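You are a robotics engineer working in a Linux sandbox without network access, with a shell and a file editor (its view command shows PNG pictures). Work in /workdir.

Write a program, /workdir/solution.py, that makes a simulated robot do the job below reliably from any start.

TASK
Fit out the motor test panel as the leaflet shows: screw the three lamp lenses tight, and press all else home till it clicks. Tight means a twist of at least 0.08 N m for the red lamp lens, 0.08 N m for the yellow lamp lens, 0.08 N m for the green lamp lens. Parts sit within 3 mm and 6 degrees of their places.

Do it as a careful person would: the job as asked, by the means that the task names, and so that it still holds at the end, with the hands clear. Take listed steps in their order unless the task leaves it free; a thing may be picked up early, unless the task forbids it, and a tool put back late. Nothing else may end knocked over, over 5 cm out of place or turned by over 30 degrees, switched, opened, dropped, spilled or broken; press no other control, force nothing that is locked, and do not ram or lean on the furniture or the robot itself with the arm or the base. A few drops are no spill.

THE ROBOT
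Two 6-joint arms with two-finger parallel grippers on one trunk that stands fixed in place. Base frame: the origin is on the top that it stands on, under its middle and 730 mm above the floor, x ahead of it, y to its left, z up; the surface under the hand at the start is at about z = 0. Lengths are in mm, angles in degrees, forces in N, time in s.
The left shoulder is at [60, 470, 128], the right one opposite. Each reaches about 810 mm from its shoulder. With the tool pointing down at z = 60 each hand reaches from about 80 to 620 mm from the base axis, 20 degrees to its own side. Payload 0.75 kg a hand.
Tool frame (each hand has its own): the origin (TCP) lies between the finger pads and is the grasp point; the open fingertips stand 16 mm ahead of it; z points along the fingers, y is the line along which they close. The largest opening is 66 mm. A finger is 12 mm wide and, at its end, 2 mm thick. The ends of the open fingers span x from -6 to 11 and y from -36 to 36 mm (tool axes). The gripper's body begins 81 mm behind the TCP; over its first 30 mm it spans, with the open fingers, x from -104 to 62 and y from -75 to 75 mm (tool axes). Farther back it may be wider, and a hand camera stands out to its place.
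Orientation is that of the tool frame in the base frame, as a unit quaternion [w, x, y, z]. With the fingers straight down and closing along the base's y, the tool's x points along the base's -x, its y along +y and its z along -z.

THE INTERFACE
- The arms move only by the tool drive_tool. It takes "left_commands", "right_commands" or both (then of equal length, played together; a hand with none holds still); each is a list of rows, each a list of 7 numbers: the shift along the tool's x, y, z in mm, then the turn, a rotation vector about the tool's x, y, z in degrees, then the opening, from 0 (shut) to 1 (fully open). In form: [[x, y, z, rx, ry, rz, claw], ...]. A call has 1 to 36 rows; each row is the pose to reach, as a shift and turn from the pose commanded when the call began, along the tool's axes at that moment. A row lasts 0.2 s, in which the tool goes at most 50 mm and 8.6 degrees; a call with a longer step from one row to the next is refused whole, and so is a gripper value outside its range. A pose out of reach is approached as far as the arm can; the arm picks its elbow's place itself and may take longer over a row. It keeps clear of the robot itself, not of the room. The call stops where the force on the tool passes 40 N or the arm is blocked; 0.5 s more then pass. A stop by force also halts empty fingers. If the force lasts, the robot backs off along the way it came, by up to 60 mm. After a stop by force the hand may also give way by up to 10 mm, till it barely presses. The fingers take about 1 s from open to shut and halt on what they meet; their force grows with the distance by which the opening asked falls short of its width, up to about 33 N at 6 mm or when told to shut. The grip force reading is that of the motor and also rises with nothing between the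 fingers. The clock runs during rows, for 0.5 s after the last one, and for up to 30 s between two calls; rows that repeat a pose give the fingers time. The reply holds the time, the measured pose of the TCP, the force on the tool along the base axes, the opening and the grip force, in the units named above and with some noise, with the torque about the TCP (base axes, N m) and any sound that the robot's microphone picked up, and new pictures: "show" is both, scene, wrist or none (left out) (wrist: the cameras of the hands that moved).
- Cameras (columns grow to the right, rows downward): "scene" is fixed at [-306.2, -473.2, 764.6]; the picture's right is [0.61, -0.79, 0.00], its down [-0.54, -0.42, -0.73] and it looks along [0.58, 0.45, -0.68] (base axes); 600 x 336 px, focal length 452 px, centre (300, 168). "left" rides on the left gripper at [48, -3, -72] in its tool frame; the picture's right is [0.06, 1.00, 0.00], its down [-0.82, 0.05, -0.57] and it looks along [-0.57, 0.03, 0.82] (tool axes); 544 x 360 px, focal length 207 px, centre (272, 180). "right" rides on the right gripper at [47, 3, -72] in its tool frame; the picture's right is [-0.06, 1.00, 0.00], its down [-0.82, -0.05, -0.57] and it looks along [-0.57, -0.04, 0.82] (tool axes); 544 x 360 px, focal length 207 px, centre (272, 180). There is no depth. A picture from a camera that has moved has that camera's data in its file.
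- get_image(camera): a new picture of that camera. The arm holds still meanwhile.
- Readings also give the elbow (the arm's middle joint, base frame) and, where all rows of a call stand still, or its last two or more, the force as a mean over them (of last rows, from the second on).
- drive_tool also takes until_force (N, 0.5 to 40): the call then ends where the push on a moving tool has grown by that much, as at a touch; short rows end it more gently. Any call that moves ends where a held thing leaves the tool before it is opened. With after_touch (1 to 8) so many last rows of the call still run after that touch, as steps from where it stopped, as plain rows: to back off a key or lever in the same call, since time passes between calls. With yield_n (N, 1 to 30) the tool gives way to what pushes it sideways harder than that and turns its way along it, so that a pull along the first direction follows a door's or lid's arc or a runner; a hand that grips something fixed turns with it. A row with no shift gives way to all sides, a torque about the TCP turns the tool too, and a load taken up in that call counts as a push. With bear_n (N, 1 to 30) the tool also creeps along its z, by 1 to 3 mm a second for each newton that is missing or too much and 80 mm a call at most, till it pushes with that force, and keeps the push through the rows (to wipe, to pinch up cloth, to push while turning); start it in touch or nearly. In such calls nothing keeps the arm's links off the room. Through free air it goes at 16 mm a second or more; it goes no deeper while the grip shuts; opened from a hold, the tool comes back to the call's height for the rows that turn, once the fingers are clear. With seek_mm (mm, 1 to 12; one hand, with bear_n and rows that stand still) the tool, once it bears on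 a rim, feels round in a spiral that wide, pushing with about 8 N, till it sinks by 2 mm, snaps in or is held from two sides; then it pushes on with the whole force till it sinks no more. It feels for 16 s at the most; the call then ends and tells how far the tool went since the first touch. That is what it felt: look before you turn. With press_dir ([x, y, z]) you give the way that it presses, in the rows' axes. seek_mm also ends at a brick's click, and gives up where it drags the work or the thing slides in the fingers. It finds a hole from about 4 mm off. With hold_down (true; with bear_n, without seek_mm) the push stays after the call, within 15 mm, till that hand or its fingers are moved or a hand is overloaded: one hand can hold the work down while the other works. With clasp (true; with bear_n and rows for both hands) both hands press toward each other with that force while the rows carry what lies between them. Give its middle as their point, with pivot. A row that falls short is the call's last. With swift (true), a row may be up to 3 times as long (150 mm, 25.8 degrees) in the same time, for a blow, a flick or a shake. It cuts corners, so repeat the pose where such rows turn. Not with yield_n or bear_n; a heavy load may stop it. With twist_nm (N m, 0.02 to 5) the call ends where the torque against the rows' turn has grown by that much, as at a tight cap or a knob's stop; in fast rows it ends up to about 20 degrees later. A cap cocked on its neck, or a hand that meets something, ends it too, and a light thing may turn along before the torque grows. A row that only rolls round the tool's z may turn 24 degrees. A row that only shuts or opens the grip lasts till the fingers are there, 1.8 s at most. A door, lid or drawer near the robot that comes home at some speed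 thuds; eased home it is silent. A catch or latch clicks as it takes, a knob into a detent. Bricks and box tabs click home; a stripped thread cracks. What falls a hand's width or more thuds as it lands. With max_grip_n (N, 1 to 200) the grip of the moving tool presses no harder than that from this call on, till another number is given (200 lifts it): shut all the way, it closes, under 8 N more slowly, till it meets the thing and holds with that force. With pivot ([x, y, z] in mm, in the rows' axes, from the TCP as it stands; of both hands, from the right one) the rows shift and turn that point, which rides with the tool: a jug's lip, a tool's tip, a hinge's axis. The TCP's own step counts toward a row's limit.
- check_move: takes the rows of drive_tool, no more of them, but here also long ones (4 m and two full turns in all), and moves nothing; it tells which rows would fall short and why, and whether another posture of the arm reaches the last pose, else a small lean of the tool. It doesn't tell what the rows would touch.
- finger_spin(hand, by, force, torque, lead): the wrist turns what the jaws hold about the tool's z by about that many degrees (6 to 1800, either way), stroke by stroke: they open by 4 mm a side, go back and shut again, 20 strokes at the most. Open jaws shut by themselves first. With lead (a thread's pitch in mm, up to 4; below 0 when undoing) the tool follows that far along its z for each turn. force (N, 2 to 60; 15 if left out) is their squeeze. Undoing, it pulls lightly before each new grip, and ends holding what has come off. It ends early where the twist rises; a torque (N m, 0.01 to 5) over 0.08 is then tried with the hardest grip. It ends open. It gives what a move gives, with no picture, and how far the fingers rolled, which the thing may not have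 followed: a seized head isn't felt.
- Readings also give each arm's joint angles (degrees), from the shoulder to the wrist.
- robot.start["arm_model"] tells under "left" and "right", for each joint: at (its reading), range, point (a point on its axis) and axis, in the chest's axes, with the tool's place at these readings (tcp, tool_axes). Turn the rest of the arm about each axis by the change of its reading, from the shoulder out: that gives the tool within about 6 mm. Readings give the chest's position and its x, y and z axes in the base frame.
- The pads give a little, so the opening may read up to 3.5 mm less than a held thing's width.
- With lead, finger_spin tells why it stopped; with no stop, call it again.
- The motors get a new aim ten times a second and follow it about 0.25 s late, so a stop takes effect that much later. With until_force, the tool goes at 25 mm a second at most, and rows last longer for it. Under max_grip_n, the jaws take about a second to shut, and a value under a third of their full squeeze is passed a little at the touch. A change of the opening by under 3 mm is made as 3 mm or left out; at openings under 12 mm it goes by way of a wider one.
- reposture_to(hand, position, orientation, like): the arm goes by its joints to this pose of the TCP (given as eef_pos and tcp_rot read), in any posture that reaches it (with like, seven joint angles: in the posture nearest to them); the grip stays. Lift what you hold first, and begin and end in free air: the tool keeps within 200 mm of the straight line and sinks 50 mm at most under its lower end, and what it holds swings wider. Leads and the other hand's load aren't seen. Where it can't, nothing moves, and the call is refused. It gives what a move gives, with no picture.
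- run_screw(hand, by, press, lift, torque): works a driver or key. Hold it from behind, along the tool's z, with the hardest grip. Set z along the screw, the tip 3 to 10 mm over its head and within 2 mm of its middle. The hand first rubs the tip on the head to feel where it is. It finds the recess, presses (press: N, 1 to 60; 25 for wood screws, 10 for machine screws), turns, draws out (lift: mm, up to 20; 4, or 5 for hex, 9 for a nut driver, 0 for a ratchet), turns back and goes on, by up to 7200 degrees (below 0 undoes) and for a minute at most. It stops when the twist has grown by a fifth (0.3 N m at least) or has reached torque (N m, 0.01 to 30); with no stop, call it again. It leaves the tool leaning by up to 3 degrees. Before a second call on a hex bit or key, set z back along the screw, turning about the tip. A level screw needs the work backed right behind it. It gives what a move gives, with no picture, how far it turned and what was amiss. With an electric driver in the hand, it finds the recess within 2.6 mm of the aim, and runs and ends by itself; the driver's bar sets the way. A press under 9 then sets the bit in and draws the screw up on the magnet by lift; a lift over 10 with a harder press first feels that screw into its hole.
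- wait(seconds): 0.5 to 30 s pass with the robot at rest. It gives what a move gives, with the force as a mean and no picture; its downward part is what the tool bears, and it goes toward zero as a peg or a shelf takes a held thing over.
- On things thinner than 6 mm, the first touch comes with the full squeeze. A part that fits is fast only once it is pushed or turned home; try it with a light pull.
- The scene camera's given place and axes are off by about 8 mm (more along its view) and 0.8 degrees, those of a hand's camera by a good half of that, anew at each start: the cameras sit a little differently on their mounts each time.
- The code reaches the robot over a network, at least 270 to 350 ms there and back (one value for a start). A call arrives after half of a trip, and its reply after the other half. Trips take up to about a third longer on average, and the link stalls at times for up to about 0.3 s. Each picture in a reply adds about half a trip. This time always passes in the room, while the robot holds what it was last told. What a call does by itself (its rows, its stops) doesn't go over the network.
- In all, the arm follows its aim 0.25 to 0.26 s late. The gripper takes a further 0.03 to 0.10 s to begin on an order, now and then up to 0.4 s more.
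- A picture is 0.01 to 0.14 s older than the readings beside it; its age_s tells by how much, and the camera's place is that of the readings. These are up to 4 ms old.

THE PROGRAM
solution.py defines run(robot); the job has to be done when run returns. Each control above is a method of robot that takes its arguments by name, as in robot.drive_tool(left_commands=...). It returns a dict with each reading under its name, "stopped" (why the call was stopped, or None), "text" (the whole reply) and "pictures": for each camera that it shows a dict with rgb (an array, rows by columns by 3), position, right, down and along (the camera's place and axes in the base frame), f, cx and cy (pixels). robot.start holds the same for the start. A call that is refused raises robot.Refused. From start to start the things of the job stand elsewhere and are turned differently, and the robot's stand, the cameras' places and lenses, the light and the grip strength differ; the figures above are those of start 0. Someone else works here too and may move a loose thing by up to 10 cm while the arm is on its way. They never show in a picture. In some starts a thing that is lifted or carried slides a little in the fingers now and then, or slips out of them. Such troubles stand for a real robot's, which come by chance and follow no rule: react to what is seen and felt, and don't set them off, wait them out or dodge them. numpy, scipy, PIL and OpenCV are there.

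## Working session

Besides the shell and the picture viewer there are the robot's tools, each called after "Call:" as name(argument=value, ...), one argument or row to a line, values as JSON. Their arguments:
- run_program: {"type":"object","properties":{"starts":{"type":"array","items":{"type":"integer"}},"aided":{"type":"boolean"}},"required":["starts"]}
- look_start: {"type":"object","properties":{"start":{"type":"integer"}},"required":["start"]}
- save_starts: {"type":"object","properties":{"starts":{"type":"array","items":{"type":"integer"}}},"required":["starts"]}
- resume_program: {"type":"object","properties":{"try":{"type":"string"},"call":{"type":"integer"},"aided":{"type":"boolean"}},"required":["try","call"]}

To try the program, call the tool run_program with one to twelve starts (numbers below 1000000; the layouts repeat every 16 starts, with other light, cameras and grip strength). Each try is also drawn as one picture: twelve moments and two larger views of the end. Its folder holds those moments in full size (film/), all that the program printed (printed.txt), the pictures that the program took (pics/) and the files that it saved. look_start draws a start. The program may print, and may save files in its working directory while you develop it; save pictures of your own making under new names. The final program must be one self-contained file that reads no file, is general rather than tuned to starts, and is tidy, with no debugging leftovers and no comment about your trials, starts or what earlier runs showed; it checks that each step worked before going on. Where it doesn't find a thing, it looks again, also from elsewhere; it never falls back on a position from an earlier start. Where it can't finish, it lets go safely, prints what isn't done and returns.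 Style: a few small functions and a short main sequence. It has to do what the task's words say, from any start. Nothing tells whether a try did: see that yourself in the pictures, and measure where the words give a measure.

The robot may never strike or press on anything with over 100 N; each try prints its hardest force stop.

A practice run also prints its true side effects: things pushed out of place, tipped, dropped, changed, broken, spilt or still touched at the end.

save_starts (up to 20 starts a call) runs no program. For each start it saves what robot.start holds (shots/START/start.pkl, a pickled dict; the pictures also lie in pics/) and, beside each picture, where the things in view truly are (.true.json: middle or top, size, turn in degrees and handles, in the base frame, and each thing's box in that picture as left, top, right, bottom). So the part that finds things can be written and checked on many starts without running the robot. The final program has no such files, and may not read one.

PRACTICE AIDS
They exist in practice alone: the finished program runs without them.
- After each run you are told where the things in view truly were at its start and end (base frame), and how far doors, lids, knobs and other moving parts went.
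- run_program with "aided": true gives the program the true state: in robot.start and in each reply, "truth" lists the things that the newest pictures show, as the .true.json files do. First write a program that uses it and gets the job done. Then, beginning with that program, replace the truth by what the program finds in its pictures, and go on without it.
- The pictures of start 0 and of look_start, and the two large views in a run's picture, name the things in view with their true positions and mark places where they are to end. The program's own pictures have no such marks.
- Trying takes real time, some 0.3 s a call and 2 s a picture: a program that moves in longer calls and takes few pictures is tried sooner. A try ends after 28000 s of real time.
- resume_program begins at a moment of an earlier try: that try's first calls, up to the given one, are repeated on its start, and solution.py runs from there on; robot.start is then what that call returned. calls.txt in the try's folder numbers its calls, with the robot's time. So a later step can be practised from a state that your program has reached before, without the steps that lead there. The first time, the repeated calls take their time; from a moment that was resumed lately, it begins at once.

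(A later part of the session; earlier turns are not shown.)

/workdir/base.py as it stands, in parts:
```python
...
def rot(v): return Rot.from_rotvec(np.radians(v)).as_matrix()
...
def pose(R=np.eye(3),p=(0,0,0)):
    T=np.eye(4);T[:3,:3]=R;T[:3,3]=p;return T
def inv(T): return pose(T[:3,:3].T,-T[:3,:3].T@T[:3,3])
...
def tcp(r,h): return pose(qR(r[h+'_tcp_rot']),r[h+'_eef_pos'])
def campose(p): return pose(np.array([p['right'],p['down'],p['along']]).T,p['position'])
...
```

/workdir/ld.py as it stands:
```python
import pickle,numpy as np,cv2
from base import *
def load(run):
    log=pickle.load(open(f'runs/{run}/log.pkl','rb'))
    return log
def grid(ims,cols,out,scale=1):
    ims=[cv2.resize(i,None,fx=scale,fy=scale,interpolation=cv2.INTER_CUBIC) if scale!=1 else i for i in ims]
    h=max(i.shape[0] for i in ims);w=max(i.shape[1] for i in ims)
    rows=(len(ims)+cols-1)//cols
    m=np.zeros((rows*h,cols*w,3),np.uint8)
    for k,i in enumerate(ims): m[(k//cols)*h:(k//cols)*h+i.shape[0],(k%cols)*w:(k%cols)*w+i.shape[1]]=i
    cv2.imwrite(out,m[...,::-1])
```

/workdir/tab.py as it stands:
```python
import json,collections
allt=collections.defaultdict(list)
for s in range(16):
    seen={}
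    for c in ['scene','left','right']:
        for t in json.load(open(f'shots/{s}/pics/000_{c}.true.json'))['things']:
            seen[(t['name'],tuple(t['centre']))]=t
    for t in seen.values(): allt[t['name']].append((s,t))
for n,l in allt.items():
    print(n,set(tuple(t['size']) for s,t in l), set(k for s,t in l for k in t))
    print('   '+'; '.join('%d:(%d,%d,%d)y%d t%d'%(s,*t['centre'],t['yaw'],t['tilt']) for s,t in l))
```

```bash
cd /workdir
python3 -c "
from ld import *
L=load('003_start0')
D={(r['cam'][0],r['tag']):r['pictures'][r['cam']]['rgb'] for r in L}
grid([D['l','l0'][0:230,60:460]],1,'v/a.png',4)
"
```

```text
(no output)
```

View /workdir/v/a.png

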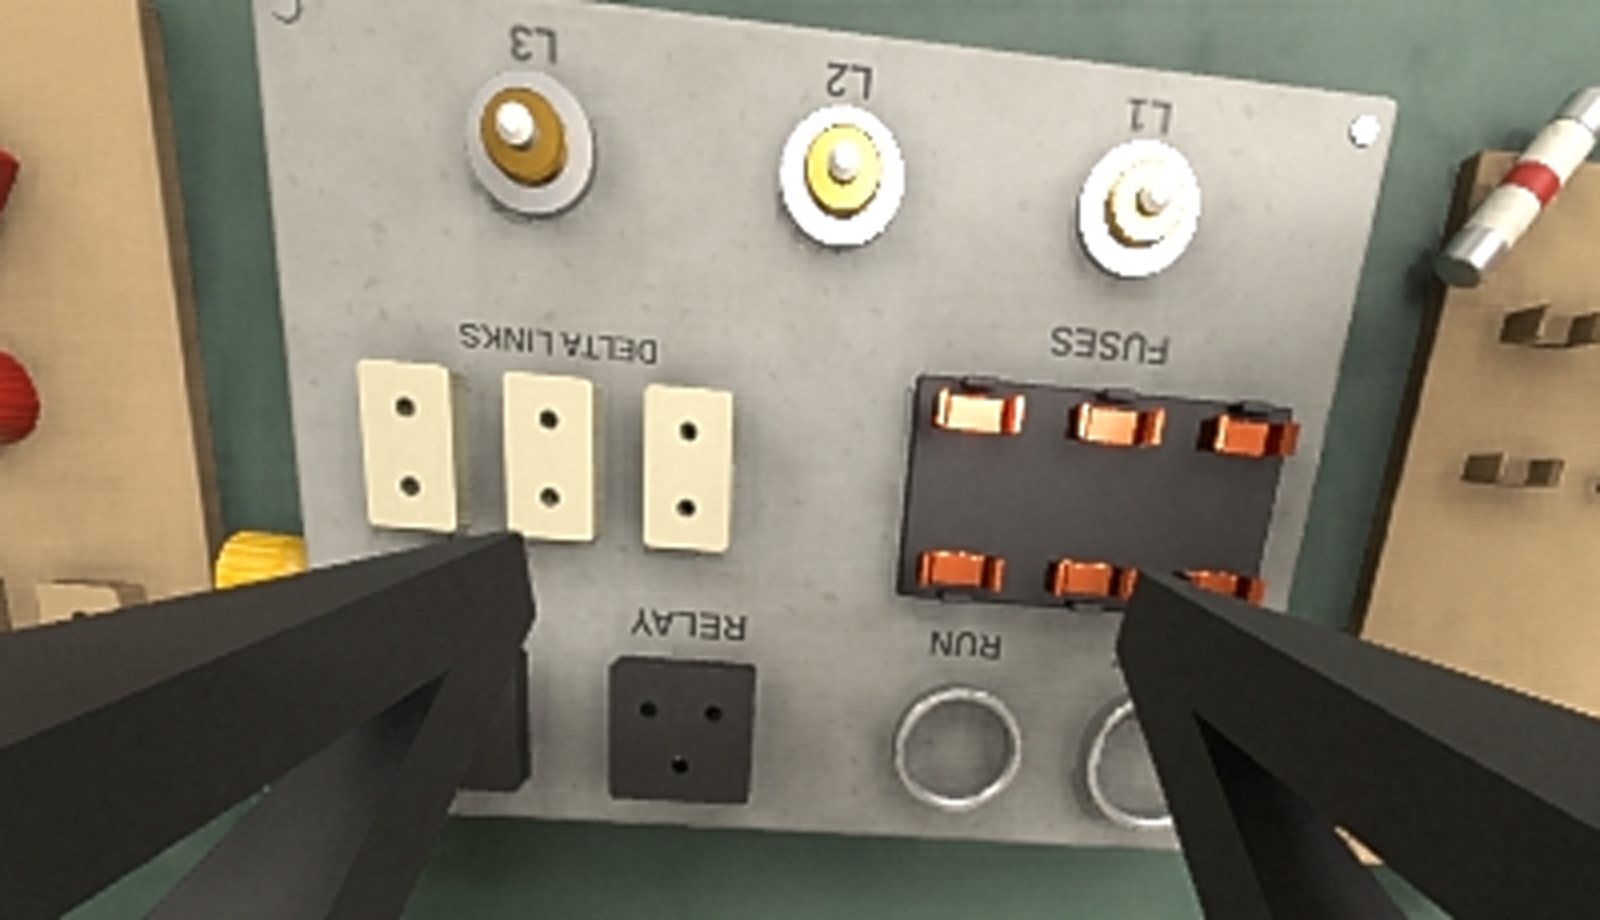

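```bash
cd /workdir; cat > g0.py <<'E'
from ld import *
from scipy.optimize import least_squares
np.set_printoptions(suppress=True,precision=1,linewidth=200)
L=load('003_start0')
p=[r for r in L if r['tag']=='l0'][0]['pictures']['left']
C0=pose(p=[-280,-50,0])@campose(p)
def bp(C,XY,z):
    XY=np.array(XY,float).reshape(-1,2)
    u=60+(XY[:,0]+.5)/4;v=(XY[:,1]+.5)/4
    d=np.c_[(u-272)/206.6,(v-180)/206.6,np.ones(len(u))]@C[:3,:3].T
    return C[:3,3]+d*((z-C[2,3])/d[:,2])[:,None]
H=30
mk=lambda x: pose(rot(x[:3])@C0[:3,:3],C0[:3,3]+x[3:])
def res(x):
    C=mk(x)
    return np.r_[bp(C,[(430,0),(1395,100)],H)[:,0]+105,bp(C,[(1395,100),(1292,610)],H)[:,1]-140,bp(C,[(253,0),(302,520)],H)[:,1]+140,bp(C,[(455,815),(1170,848)],H)[:,0]-105]
s=least_squares(res,np.zeros(6));print(s.x,s.fun);C=mk(s.x)
for n,z,pts in [('linkholes',42,[(405,406),(410,486),(548,419),(550,497),(689,431),(686,508)]),('linkcorn',42,[(357,360),(448,364),(458,531),(368,526),(644,384),(734,390),(727,552),(642,548)]),('relayholes',42,[(648,709),(713,713),(680,766)]),('relay',42,[(608,659),(757,665),(749,804),(608,798)]),('fusebase',34,[(918,375),(1293,410),(899,593)]),('clips',36,[(980,412),(1118,425),(1250,437),(958,572),(1090,580)]),('ring',40,[(958,688),(958,808),(894,748),(1021,748),(1082,765),(1143,827)]),('lampbase',32,[(533,143),(842,175),(1138,208),(780,175),(905,175)]),('bulb',51,[(515,124),(844,160),(1154,196)]),('screw',31,[(1364,131)])]:
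    print(n,bp(C,pts,z)[:,:2].round(1).tolist())
E
python3 g0.py
```

```text
[ 0.5 -0.3  0.6  0.8 -0.1 -7.3] [ 1.1  0.9  0.3  1.2 -0.3 -1.1 -1.1 -0.9]
linkholes [[-11.4, -106.2], [8.1, -106.3], [-10.9, -70.8], [8.4, -70.8], [-10.5, -35.1], [8.8, -35.6]]
linkcorn [[-21.4, -117.1], [-22.1, -95.0], [18.7, -94.8], [18.9, -117.7], [-21.0, -46.7], [-21.2, -24.0], [19.5, -24.5], [19.9, -47.0]]
relayholes [[64.2, -45.2], [64.4, -27.1], [80.6, -36.0]]
relay [[50.6, -56.2], [49.9, -15.3], [91.2, -16.0], [91.4, -56.5]]
fusebase [[-29.4, 23.7], [-28.2, 127.4], [28.3, 23.5]]
clips [[-21.2, 40.9], [-20.6, 78.7], [-20.2, 115.7], [21.2, 39.4], [21.1, 77.2]]
ring [[53.6, 42.1], [90.1, 45.9], [72.5, 25.2], [70.5, 62.5], [74.7, 81.4], [93.4, 103.0]]
lampbase [[-75.5, -75.8], [-74.9, 0.5], [-73.8, 77.1], [-73.6, -15.0], [-76.2, 16.4]]
bulb [[-72.6, -73.8], [-71.8, 0.4], [-70.5, 74.1]]
screw [[-96.2, 133.2]]
```

```bash
cd /workdir; python3 -c "
from ld import *
L=load('004_start0')
I=[r['pictures']['left']['rgb'] for r in L if r['tag']=='claw']
g=lambda i:(255*(i/255.)**.55).astype(np.uint8)
grid([g(i[100:360]) for i in (I[0],I[2],I[4])],1,'v/a.png',2.5)
L=load('004_start5')
I=[r['pictures']['left']['rgb'][::-1,::-1] for r in L if r['tag'][0]=='g' and r['kind']=='pic']
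grid([g(i[70:270,180:360]) for i in I[:3]],3,'v/b.png',3.5)
"
```

```text
(no output)
```

View /workdir/v/a.png

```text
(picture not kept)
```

View /workdir/v/b.png

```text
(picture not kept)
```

```bash
cd /workdir; cat > g1.py <<'E'
from ld import *
from scipy.optimize import least_squares
np.set_printoptions(suppress=True,precision=1,linewidth=200)
L=load('004_start0')
r=[r for r in L if r['tag']=='claw'][0]
M=inv(tcp(r,'left'))@campose(r['pictures']['left']);print(M)
def uv(X,Y,k): return np.array([(X+.5)/2.5,(Y-650*k+.5)/2.5+100])
obs={'A':[(475,83),(862,105),(572,737),(765,748)],'B':[(484,133),(849,153),(578,785),(759,797)],'C':[(431,167),(896,191),(541,826),(790,838)],'D':[(130,226),(1190,283),(350,890),(965,921)]}
def res(x):
    out=[]
    for i,(n,o) in enumerate(obs.items()):
        P=x[1+3*i:4+3*i]
        for j,(s,g) in enumerate([(-1,33),(1,33),(-1,16.5),(1,16.5)]):
            c=M[:3,:3].T@(np.array([P[0],s*(g+P[1])+x[0],P[2]])-M[:3,3])
            out+=list(c[:2]/c[2]*206.6+[272,180]-uv(*o[j],j//2))
    return out
s=least_squares(res,np.r_[0,5,0,16,-5,0,16,0,0,0,15,0,-30]);print(s.x[0],s.x[1:].reshape(-1,3),s.fun)
# outside views: back-project on the plane through the other tool's axis
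L=load('004_start5')
for k,(tag,axis,pts) in enumerate([('g0',1,[(30,205),(130,155),(165,220),(70,272),(228,175),(230,292),(352,175),(400,265),(480,298),(460,278),(460,328),(240,390),(402,395),(330,570),(230,115),(390,135)]),('g90',0,[(758,260),(758,322),(1165,258),(1165,325),(795,370),(868,548),(1038,548),(1060,325),(868,325),(1125,378)])]):
    i=[i for i,r in enumerate(L) if r['tag']==tag][0]
    T=tcp(L[i-1],'right');C=inv(T)@campose(L[i]['pictures']['left'])
    XY=np.array(pts,float);XY[:,0]-=630*k
    u=544-(180+(XY[:,0]+.5)/3.5);v=360-(70+(XY[:,1]+.5)/3.5)
    d=np.c_[(u-272)/206.6,(v-180)/206.6,np.ones(len(u))]@C[:3,:3].T
    print(tag,C[:3,3],(C[:3,3]+d*((0-C[axis,3])/d[:,axis])[:,None]).round().tolist())
E
python3 g1.py
```

```text
[[  0.1  -0.8  -0.6  46.8]
 [  1.    0.    0.   -3.5]
 [ -0.   -0.6   0.8 -71.4]
 [  0.    0.    0.    1. ]]
-2.6695522578904036 [[ 11.    0.   11.1]
 [  2.   -0.2  10.3]
 [  3.7   2.6  -5.1]
 [ 21.3   6.4 -42.3]] [ 0.3 -0.1  0.2 -0.5  0.9  0.4  1.   0.3  0.1 -0.2  0.1 -0.7 -0.1  0.9  0.  -0.1  0.3  0.8  0.3  0.3  0.5 -0.6  0.6 -0.5 -3.4  2.1 -3.6 -2.1  2.4  0.6  2.6 -1. ]
g0 [  2.3 298.  -76.2] [[-131.0, 0.0, -132.0], [-90.0, 0.0, -154.0], [-74.0, 0.0, -129.0], [-113.0, 0.0, -105.0], [-49.0, 0.0, -148.0], [-46.0, 0.0, -101.0], [1.0, 0.0, -151.0], [23.0, 0.0, -115.0], [56.0, 0.0, -103.0], [48.0, 0.0, -111.0], [49.0, 0.0, -91.0], [-40.0, 0.0, -60.0], [27.0, 0.0, -62.0], [2.0, 0.0, 12.0], [-50.0, 0.0, -172.0], [16.0, 0.0, -167.0]]
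g90 [-296.3    2.4  -75. ] [[0.0, -88.0, -111.0], [0.0, -87.0, -86.0], [0.0, 78.0, -121.0], [0.0, 79.0, -94.0], [0.0, -71.0, -67.0], [0.0, -36.0, 5.0], [0.0, 34.0, 0.0], [0.0, 37.0, -91.0], [0.0, -41.0, -87.0], [0.0, 65.0, -71.0]]
```

```bash
mkdir -p /workdir/src; cd /workdir; cat > src/a_geom.py <<'E'
"""Fit out the motor test panel: find each part, stand it up if need be, and push or screw it home."""
import itertools

import cv2
import numpy as np
from scipy.optimize import least_squares
from scipy.spatial import ConvexHull
from scipy.spatial.transform import Rotation

cv2.setNumThreads(1)

# ---------------------------------------------------------------- poses (4 x 4 matrices; mm and degrees)
X, Y, Z = np.eye(3)
DOWN = np.diag([-1.0, 1.0, -1.0])


def rot(vector):
    return cv2.Rodrigues(np.radians(np.asarray(vector, float)))[0]


def rotvec(R):
    return np.degrees(Rotation.from_matrix(R[:3, :3]).as_rotvec())


def pose(R=np.eye(3), p=(0, 0, 0)):
    T = np.eye(4)
    T[:3, :3], T[:3, 3] = R, p
    return T


def inv(T):
    return pose(T[:3, :3].T, -T[:3, :3].T @ T[:3, 3])


def apply(T, points):
    return np.asarray(points, float) @ T[:3, :3].T + T[:3, 3]


def shifted(T, by):
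    return pose(T[:3, :3], T[:3, 3] + by)


def step(x):
    """The pose made of the shift x[:3] and the rotation vector x[3:]."""
    return pose(rot(x[3:]), x[:3])


def unstep(T):
    return np.r_[T[:3, 3], rotvec(T)]


def between(A, B, share):
    return pose(A[:3, :3] @ rot(share * rotvec(inv(A) @ B)), A[:3, 3] + share * (B[:3, 3] - A[:3, 3]))


def unit(v):
    return v / (np.linalg.norm(v, axis=-1, keepdims=True) + 1e-12)


def angle(a, b):
    return np.degrees(np.arccos(np.clip(unit(a) @ unit(b), -1, 1)))


def pointing_down(p, yaw=0, lean=0):
    """A tool pose at p; a positive lean raises the camera's side of the hand."""
    return pose(rot(yaw * Z) @ DOWN @ rot(lean * Y), p)


E
cat > src/c_shape.py <<'E'
# ---------------------------------------------------------------- shapes, made of convex pieces
def box(low, high, round_by=0.0):
    """The corner points of a box; with round_by, of one whose edges are rounded."""
    low, high = np.array(low, float), np.array(high, float)
    signs = np.array(list(itertools.product((-1, 1), repeat=3)))
    ways = unit(np.array([w for w in itertools.product((0, 1), repeat=3) if any(w)], float)) if round_by else np.zeros((1, 3))
    corners = (low + high) / 2 + signs * ((high - low) / 2 - round_by)
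    return (corners[:, None] + round_by * signs[:, None] * ways).reshape(-1, 3)


def lathe(profile, at=(0, 0), sides=32):
    """Points of a body turned about z; profile lists (radius, z)."""
    a = np.arange(sides) * 2 * np.pi / sides
    return np.vstack([np.c_[at[0] + r * np.cos(a), at[1] + r * np.sin(a), np.full(sides, z)] for r, z in profile])


def plate(low, high, heights, round_by=0.0):
    """Points of a rectangle with rounded corners at each of the heights."""
    low, high = np.array(low, float), np.array(high, float)
    ring = lathe([(round_by, 0)], sides=12)[:, :2] @ rot(15 * Z)[:2, :2] / np.cos(np.radians(15))
    signs = np.sign(lathe([(1, 0)], sides=12)[:, :2] @ rot(15 * Z)[:2, :2])
    ring = ring + (low + high) / 2 + signs * ((high - low) / 2 - round_by)
    return np.vstack([np.c_[ring, np.full(12, z)] for z in heights])


class Piece:
    """A convex body, or a flat mark that shows toward `facing`. Its outline is looked for if it has a tint."""

    def __init__(self, points, tint=None, facing=None):
        self.points, self.tint, self.facing = np.asarray(points, float), tint, facing
        self.middle = (self.points.min(0) + self.points.max(0)) / 2
        self.radius = np.linalg.norm(self.points - self.middle, axis=1).max()
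        if facing is None:
            planes = ConvexHull(self.points).equations
            self.planes = planes[np.unique(planes.round(3), axis=0, return_index=True)[1]]

    def blocks(self, eye, points, grow):
        """Which points this piece, grown by so much, hides from the eye."""
        hidden = np.zeros(len(points), bool)
        rays = unit(points - eye)
        aside = np.linalg.norm(self.middle - eye - rays * (rays @ (self.middle - eye))[:, None], axis=1)
        near = np.flatnonzero(aside < self.radius + 2 * abs(grow))
        if len(near):
            a = self.planes[:, :3] @ eye + self.planes[:, 3] - grow
            b = points[near] @ self.planes[:, :3].T + self.planes[:, 3] - grow
            t = a / np.where(a == b, 1e-9, a - b)
            enter = np.where(a > 0, np.where(b < 0, t, 2), 0).max(1)
            leave = np.where((a <= 0) & (b > 0), t, 1).min(1)
            hidden[near] = enter < leave
        return hidden


def solids(shape):
    return [piece for piece in shape if piece.facing is None]


def corners(shape):
    return np.vstack([piece.points for piece in solids(shape)])


E
cat > src/e_fit.py <<'E'
# ---------------------------------------------------------------- fitting shapes to the edges in pictures
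def tint_level(tint, rgb):
    """A number that is higher inside a piece of this tint than around it."""
    r, g, b = rgb[..., 0], rgb[..., 1], rgb[..., 2]
    total = r + g + b + 24
    if tint in ('dark', 'light'):
        return np.log(total) * (0.8 if tint == 'light' else -0.8)
    if tint == 'white':
        return np.log(np.minimum(np.minimum(r, g), b) + 8) * 1.2
    if tint == 'grey':
        return -(rgb.max(-1) - rgb.min(-1)) / total * 7
    low, high, chroma = {
        'red': (0.12, 0.40, lambda: r - g - np.maximum(g - b, 0)), 'orange': (0.26, 0.48, lambda: r - b - np.maximum(g - 0.7 * r, 0) * 2),
        'yellow': (0.16, 0.30, lambda: np.minimum(r, g) - b), 'green': (0.11, 0.26, lambda: g - (2 * r + b) / 3 - np.maximum(b - g, 0)),
        'blue': (0.0, 0.14, lambda: b - np.maximum(r, g)), 'brass': (0.0, 0.34, lambda: (r + g) / 2 - b),
        'tan': (-0.08, 0.08, lambda: r - g)}[tint]
    return np.clip((chroma() / total - low) / (high - low), 0, 1)


class View:
    """A picture, the camera's pose, and the (shape, pose) pairs of the hand that stand in the way."""

    def __init__(self, picture, T, hand=(), balance=1.0):
        self.rgb = np.asarray(picture['rgb'], np.float32) * np.float32(balance)
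        self.f, self.centre = picture['f'], np.array([picture['cx'], picture['cy']]) - 0.5
        self.T, self.hand = T, list(hand)

    def project(self, points):
        """Pixels and depths of points that are given in the camera's axes."""
        return points[:, :2] / np.maximum(points[:, 2:], 1) * self.f + self.centre, points[:, 2]

    def pixels(self, points):
        return self.project(apply(inv(self.T), points))

    def holds(self, uv, margin=0):
        return ((uv > margin) & (uv < np.array(self.rgb.shape[1::-1]) - 1 - margin)).all(-1)

    def on_level(self, uv, z):
        rays = np.c_[(np.reshape(uv, (-1, 2)) - self.centre) / self.f, np.ones(np.size(uv) // 2)] @ self.T[:3, :3].T
        return self.T[:3, 3] + rays * ((z - self.T[2, 3]) / np.minimum(rays[:, 2], -1e-3))[:, None]

    def colours(self, uv):
        uv = uv.astype(np.float32)
        return cv2.remap(self.rgb, uv[..., 0], uv[..., 1], cv2.INTER_LINEAR, borderMode=cv2.BORDER_REPLICATE)

    def hidden(self, points, others=(), grow=1.5):
        """Which points are behind the hand or behind one of the other (shape, pose) pairs."""
        out = np.zeros(len(points), bool)
        for shape, T in [*self.hand, *others]:
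            back = inv(T)
            eye, local = apply(back, self.T[:3, 3]), apply(back, points)
            for piece in solids(shape):
                out |= piece.blocks(eye, local, grow)
        return out


def outline(shape, T, view, others=(), spacing=3.0, grow=1.5):
    """Points on the visible outlines of a shape, their outward normals in the picture, and where they come from."""
    to_camera = inv(view.T) @ T
    eye = inv(to_camera)[:3, 3]
    found = []
    for k, piece in enumerate(shape):
        if piece.tint is None or (piece.facing is not None and unit(eye - piece.middle) @ piece.facing < 0.2):
            continue
        uv, depth = view.project(apply(to_camera, piece.points))
        front = np.flatnonzero(depth > 5)
        if len(front) < 3:
            continue
        a = front[cv2.convexHull(uv[front].astype(np.float32), returnPoints=False)[:, 0]]
        b = np.roll(a, -1)
        along = uv[b] - uv[a]
        run = np.r_[0, np.cumsum(np.minimum(np.linalg.norm(along, axis=1), 300))]
        at = np.arange(0.5, int(np.clip(run[-1] / spacing, 8, 400))) * run[-1] / int(np.clip(run[-1] / spacing, 8, 400))
        i = np.minimum(np.searchsorted(run, at, 'right') - 1, len(a) - 1)
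        w = (at - run[i]) / (run[i + 1] - run[i] + 1e-9)
        points = piece.points[a[i]] + w[:, None] * (piece.points[b[i]] - piece.points[a[i]])
        found.append(np.c_[points, unit(along[i]) @ [[0, -1], [1, 0]], np.full(len(i), k), a[i], b[i], w])
    found = np.vstack(found) if found else np.zeros((0, 9))
    found = found[view.holds(view.project(apply(to_camera, found[:, :3]))[0], 3)]
    for k, piece in enumerate(shape):
        if piece.facing is None and len(found):
            found = found[~(piece.blocks(eye, found[:, :3], -0.25) & (found[:, 5] != k))]
    return found[~view.hidden(apply(T, found[:, :3]), others, grow)]


def find_edges(shape, samples, uv, view, reach):
    """For each outline point: how far out along its normal the picture's edge lies, and how clear that edge is."""
    t = np.arange(-reach - 2.5, reach + 2.6, 0.5)
    rgb = view.colours(uv[:, None] + t[:, None] * samples[:, None, 3:5])
    tints = np.array([piece.tint or '' for piece in shape])[samples[:, 5].astype(int)]
    level = np.zeros(rgb.shape[:2])
    for tint in set(tints):
        level[tints == tint] = tint_level(tint, rgb[tints == tint])
    drop = (level[:, :-6] + level[:, 1:-5] - level[:, 5:-1] - level[:, 6:])[:, 2:-2] / 2
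    best = np.argmax(np.sqrt(np.clip(drop, 0, 1)) * (1 - 0.5 * (t[5:-5] / (reach + 1)) ** 2), 1)
    rows = np.arange(len(uv))[:, None]
    near = rgb[rows, best[:, None] + np.arange(1, 10)]
    slope = np.einsum('nsc,nc->ns', near[:, :-1] - near[:, 1:], unit(near[:, 1] - near[:, -2]))
    slope = np.maximum(slope - 0.25 * slope.max(1, keepdims=True), 0) + 1e-6
    fine = slope @ np.arange(-1.75, 2, 0.5) / slope.sum(1)
    return t[5 + best] + fine, np.clip((drop[rows[:, 0], best] - 0.06) / 0.25, 0, 1)


class Fit:
    """A fitted pose; `match` is the share of its outline that lies on edges, `known` its information matrix."""

    def __init__(self, T, match=0.0, count=0, known=np.zeros((6, 6))):
        self.T, self.match, self.count, self.known = T, match, count, known


def fit(shape, T, views, spread, frame=None, reaches=(8, 5, 3, 2, 2), others=(), spacing=3.0, grow=1.5, expected=None):
    """Move a shape onto the edges in the views. It may stray from the expected pose by about `spread` in `frame`."""
    expected = T if expected is None else expected
    frame = pose(p=expected[:3, 3]) if frame is None else frame
    prior = np.diag(1 / np.asarray(spread, float) ** 2)
    for reach in reaches:
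        rows, gaps, clear = [], [], []
        for view in views:
            samples = outline(shape, T, view, others, spacing, grow)
            if not len(samples):
                continue
            world = apply(T, samples[:, :3])
            uv, depth = view.pixels(world)
            gap, sure = find_edges(shape, samples, uv, view, reach)
            normal = np.c_[samples[:, 3:5], -((uv - view.centre) * samples[:, 3:5]).sum(1) / view.f] * (view.f / depth)[:, None]
            normal = normal @ view.T[:3, :3].T @ frame[:3, :3]
            rows.append(np.c_[normal, np.radians(np.cross(apply(inv(frame), world), normal))])
            gaps.append(gap)
            clear.append(sure)
        if sum(map(len, gaps)) < 6:
            return Fit(T)
        J, gap, clear = np.vstack(rows), np.concatenate(gaps), np.concatenate(clear)
        strayed, x = unstep(inv(frame) @ T @ inv(expected) @ frame), np.zeros(6)
        for width in reach * np.array([0.6, 0.4, 0.25, 0.25]):
            weight = clear / (1 + ((gap - J @ x) / width) ** 2) ** 2 / (0.35 * reach) ** 2
            known = J.T @ (J * weight[:, None])
            x = np.linalg.solve(known + prior, J.T @ (weight * gap) - prior @ strayed)
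        T = frame @ step(x) @ inv(frame) @ T
    return Fit(T, np.mean(np.minimum(2 * clear, 1) * np.exp(-(gap - J @ x) ** 2 / 1.5)), len(gap), known)


E
cat > dev.py <<'E'
"""development helpers: loads the src parts into one namespace"""
import glob,pickle,os,sys,time,json
_src=''.join(open(f).read() for f in sorted(glob.glob('/workdir/src/[a-y]_*.py')))
open('/workdir/_all.py','w').write(_src)
exec(compile(_src,'/workdir/_all.py','exec'),globals())
from ld import grid,load
import base as B
np.set_printoptions(suppress=True,precision=2,linewidth=200)
def draw(view,items,scale=3,crop=None,gamma=1.0,others=(),grow=1.5,edges=True):
    im=np.clip(255*(np.clip(view.rgb,0,255)/255)**gamma,0,255).astype(np.uint8)
    im=cv2.resize(im,None,fx=scale,fy=scale,interpolation=cv2.INTER_CUBIC);allu=[]
    for shape,T in items:
        s=outline(shape,T,view,others,spacing=2.,grow=grow)
        if not len(s): continue
        uv,_=view.pixels(apply(T,s[:,:3]));allu.append(uv)
        gap,sure=find_edges(shape,s,uv,view,2)
        for p,g,c in zip((uv+.5)*scale-.5,gap,sure):
            cv2.circle(im,tuple(np.round(p).astype(int)),1,(0,255,255) if (abs(g)<.8 and c>.3) or not edges else (255,0,255),-1)
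    if crop and allu:
        u=np.vstack(allu);c=(u.min(0)+u.max(0))/2*scale;h=crop*scale//2
        x0=int(np.clip(c[0]-h,0,im.shape[1]-2*h));y0=int(np.clip(c[1]-h,0,im.shape[0]-2*h))
        im=im[y0:y0+2*h,x0:x0+2*h]
    return im
def shape_ba(build,params,obs,free,rounds=4,reach=2,sig=3.,others=(),grow=1.5,pose_spread=(30,30,30,10,10,10)):
    """obs: list of [T, [views]]; refines the named params together with the poses"""
    params=dict(params);p0=dict(params)
    for it in range(rounds):
        shape=build(**params);alts=[build(**{**params,k:params[k]+.05}) for k in free]
        A=np.diag([1/sig**2]*len(free));b=np.array([(p0[k]-params[k])/sig**2 for k in free]);ms=[]
        for o in obs:
            f=fit(shape,o[0],o[1],pose_spread,reaches=(3,2,2),others=others,grow=grow);o[0]=T=f.T;ms.append(f.match)
            JJ=[];gg=[];ww=[]
            for v in o[1]:
                s=outline(shape,T,v,others,spacing=2.,grow=grow)
                if not len(s): continue
                k,a,c=s[:,5:8].astype(int).T;w=s[:,8:9]
                def P(sh):
                    off=np.r_[0,np.cumsum([len(p.points) for p in sh])];V=np.vstack([p.points for p in sh])
                    return V[off[k]+a]*(1-w)+V[off[k]+c]*w
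                uv,_=v.pixels(apply(T,s[:,:3]));gap,sure=find_edges(shape,s,uv,v,reach)
                d=lambda W:((v.pixels(W)[0]-uv)*s[:,3:5]).sum(1)/.05
                JJ.append(np.array([d(apply(T,P(sh))) for sh in alts]+[d(apply(T@step(e*.05),s[:,:3])) for e in np.eye(6)]).T)
                gg.append(gap);ww.append(sure/(1+(gap/(.4*reach))**2)**2*2)
            if not JJ: continue
            J=np.vstack(JJ);g=np.concatenate(gg);w=np.concatenate(ww);H=J.T@(J*w[:,None]);r=J.T@(w*g);n=len(free)
            K=H[:n,n:]@np.linalg.inv(H[n:,n:]+np.diag(1/np.array(pose_spread,float)**2))
            A+=H[:n,:n]-K@H[n:,:n];b+=r[:n]-K@r[n:]
        dx=np.linalg.solve(A,b)
        for k,d in zip(free,dx): params[k]+=d
    sd=np.sqrt(np.diag(np.linalg.inv(A)))
    print(', '.join('%s=%.2f(%.2f)'%(k,params[k],s) for k,s in zip(free,sd)));print('match',np.array(ms))
    return params
E
cat > g2.py <<'E'
from dev import *
def finger(s):
    return np.array([(x,s*y,z) for x,z,y0,y1 in [(6,16,0,1.5),(-3,16,0,1.5),(-26,-45,5,28),(16,-37,5,26),(26,-45,5,30),(26,-58,5,30),(-26,-80,5,30)] for y in (y0,y1)])
FING=[[Piece(finger(s))] for s in (1,-1)]
def mkview(p,T,gap=66,h='left'):
    M=pose(rot([-28.15,-26.4,83.65]),[47.6,-3,-71.3]) if h=='left' else pose(rot([-26.85,-28.5,90.2]),[47.4,2.9,-72.4])
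    tool=T@inv(M)
    return View(p,T,[(F,tool@pose(p=(4,s*(gap/2-3)-2.5,-2))) for F,s in zip(FING,(1,-1))])
def panel(H,lx,ly,lp,lw,ll,lz,lh,lr,rx,ry,rp,rw,rz,ra,rb,rc,rr,fx,fy,fw,fl,fz,mx,my,mp,mr,mz,ax,ay,ar,az,bx,by,br,hx,hy):
    S=[Piece(plate((-hx,-hy),(hx,hy),[H],2),'grey',Z)]
    for k in (-1,0,1):
        c=np.array([lx,ly+k*lp]);e=np.array([ll,lw])
        S+=[Piece(plate(c-e,c+e,[H,lz],2)),Piece(plate(c-e,c+e,[lz],2),'light',Z)]
        S+=[Piece(lathe([(lr,lz)],c+(s*lh,0),16),'dark',Z) for s in (-1,1)]
        S+=[Piece(lathe([(mr,mz)],(mx,my+k*mp)),'light',Z)]
    for k in (0,1):
        c=np.array([rx,ry-k*rp])
        S+=[Piece(plate(c-rw,c+rw,[H,rz],2),'dark')]+[Piece(lathe([(rr,rz)],c+o,16),'dark',Z) for o in ((ra,0),(-rb,rc),(-rb,-rc))]
    S+=[Piece(plate((fx-fw,fy-fl),(fx+fw,fy+fl),[H,fz],1),'dark')]
    S+=[Piece(lathe([(ar,az)],(ax,ay)),'light',Z),Piece(lathe([(br,az)],(bx,by)),'light',Z)]
    return S
P=dict(H=30,lx=-1,ly=-70.5,lp=35.5,lw=11.2,ll=20.3,lz=42,lh=9.6,lr=2.3,rx=71,ry=-36,rp=62,rw=20.4,rz=42,ra=10,rb=6.5,rc=9,rr=2.3,fx=0,fy=76,fw=29,fl=52,fz=34,mx=-74,my=0,mp=75,mr=15.7,mz=32,ax=72,ay=44,ar=18,az=40,bx=72,by=101,br=21,hx=105,hy=140)
if __name__=='__main__':
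    L=load('003_start0');obs=[];S=panel(**P);ims=[]
    for r in L:
        if r['tag'] in ['l%d'%k for k in (0,1,2,3,4,5,6,7,8,9,10,12)]:
            v=mkview(r['pictures']['left'],B.campose(r['pictures']['left']))
            T0=pose(p=(280,50,0))
            best=max((fit(S,shifted(T0,d),[v],(20,20,20,5,5,5),frame=v.T,reaches=(16,12,8,5,3,2)) for d in [(0,0,7),(8,0,7),(-8,0,7),(0,8,7),(0,-8,7)]),key=lambda f:f.match)
            print(r['tag'],round(best.match,2),best.count,unstep(best.T));obs.append([best.T,[v]]);ims.append(draw(v,[(S,best.T)],2)[:500])
    grid([ims[k] for k in (0,3,5,10)],2,'v/a.png',.85)
    pickle.dump(obs,open('obs_panel.pkl','wb')) if 0 else None
    P=shape_ba(panel,P,obs,[k for k in P if k not in('hx','hy','H')],rounds=4,reach=5)
    P=shape_ba(panel,P,obs,[k for k in P if k not in('hx','hy','H')],rounds=4,reach=2)
    S=panel(**P);grid([draw(obs[k][1][0],[(S,obs[k][0])],2)[:500] for k in (0,3,5,10,4,11)],2,'v/a.png',.85)
    pickle.dump((P,[o[0] for o in obs]),open('panelP.pkl','wb'))
E
time python3 g2.py
```

```text
l0 0.62 650 [276.89  47.5    7.3   -0.55   1.45  -0.79]
l1 0.69 636 [275.4   48.73   4.87  -0.11   0.56  -0.51]
l2 0.66 603 [276.79  47.26   6.94  -0.3    0.71  -0.22]
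l3 0.51 390 [277.38  46.48   6.83   1.59   0.99  -0.32]
l4 0.48 453 [277.72  47.74   5.71  -0.62   0.68  -0.45]
l5 0.67 630 [279.    49.63   7.23  -0.01   0.47  -0.78]
l6 0.53 656 [279.22  48.66   6.03  -0.16   1.17  -0.36]
l7 0.57 754 [275.38  50.29   6.12  -0.54   1.5   -0.57]
l8 0.56 681 [279.59  48.22   6.33   0.05   1.33  -0.26]
l9 0.63 629 [276.05  54.9    7.06   0.5    2.39  -0.45]
l10 0.57 675 [279.01  53.41   5.07  -0.1    2.05  -0.43]
l12 0.6 597 [276.42  53.31   5.26  -0.94   0.47   0.1 ]
lx=-0.08(0.09), ly=-70.94(0.08), lp=35.40(0.03), lw=11.11(0.02), ll=20.25(0.03), lz=40.69(0.10), lh=9.61(0.03), lr=2.35(0.02), rx=73.03(0.09), ry=-35.57(0.09), rp=65.78(0.06), rw=20.15(0.03), rz=40.87(0.11), ra=8.97(0.11), rb=7.30(0.06), rc=9.13(0.05), rr=2.29(0.03), fx=0.04(0.09), fy=74.77(0.10), fw=29.24(0.04), fl=51.44(0.07), fz=36.28(0.17), mx=-72.95(0.10), my=-0.13(0.09), mp=75.91(0.07), mr=15.17(0.02), mz=34.33(0.15), ax=72.45(0.11), ay=45.40(0.10), ar=18.36(0.04), az=39.28(0.15), bx=72.58(0.12), by=106.01(0.13), br=21.37(0.06)
match [0.74 0.83 0.81 0.75 0.66 0.88 0.88 0.83 0.79 0.81 0.8  0.78]
lx=-0.02(0.09), ly=-70.94(0.09), lp=35.43(0.04), lw=11.12(0.02), ll=20.26(0.03), lz=40.60(0.10), lh=9.61(0.03), lr=2.36(0.02), rx=73.05(0.09), ry=-35.52(0.09), rp=65.79(0.07), rw=20.15(0.03), rz=40.83(0.11), ra=8.99(0.11), rb=7.26(0.06), rc=9.13(0.05), rr=2.30(0.03), fx=0.07(0.09), fy=74.91(0.11), fw=29.27(0.04), fl=51.52(0.08), fz=35.99(0.19), mx=-72.94(0.10), my=-0.07(0.09), mp=75.98(0.07), mr=15.18(0.02), mz=34.24(0.16), ax=72.54(0.13), ay=45.46(0.11), ar=18.32(0.04), az=38.88(0.18), bx=72.77(0.14), by=106.18(0.15), br=21.40(0.06)
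match [0.74 0.83 0.81 0.75 0.64 0.88 0.87 0.83 0.79 0.81 0.8  0.78]
real	0m12.497s
user	0m16.107s
sys	0m0.479s
```

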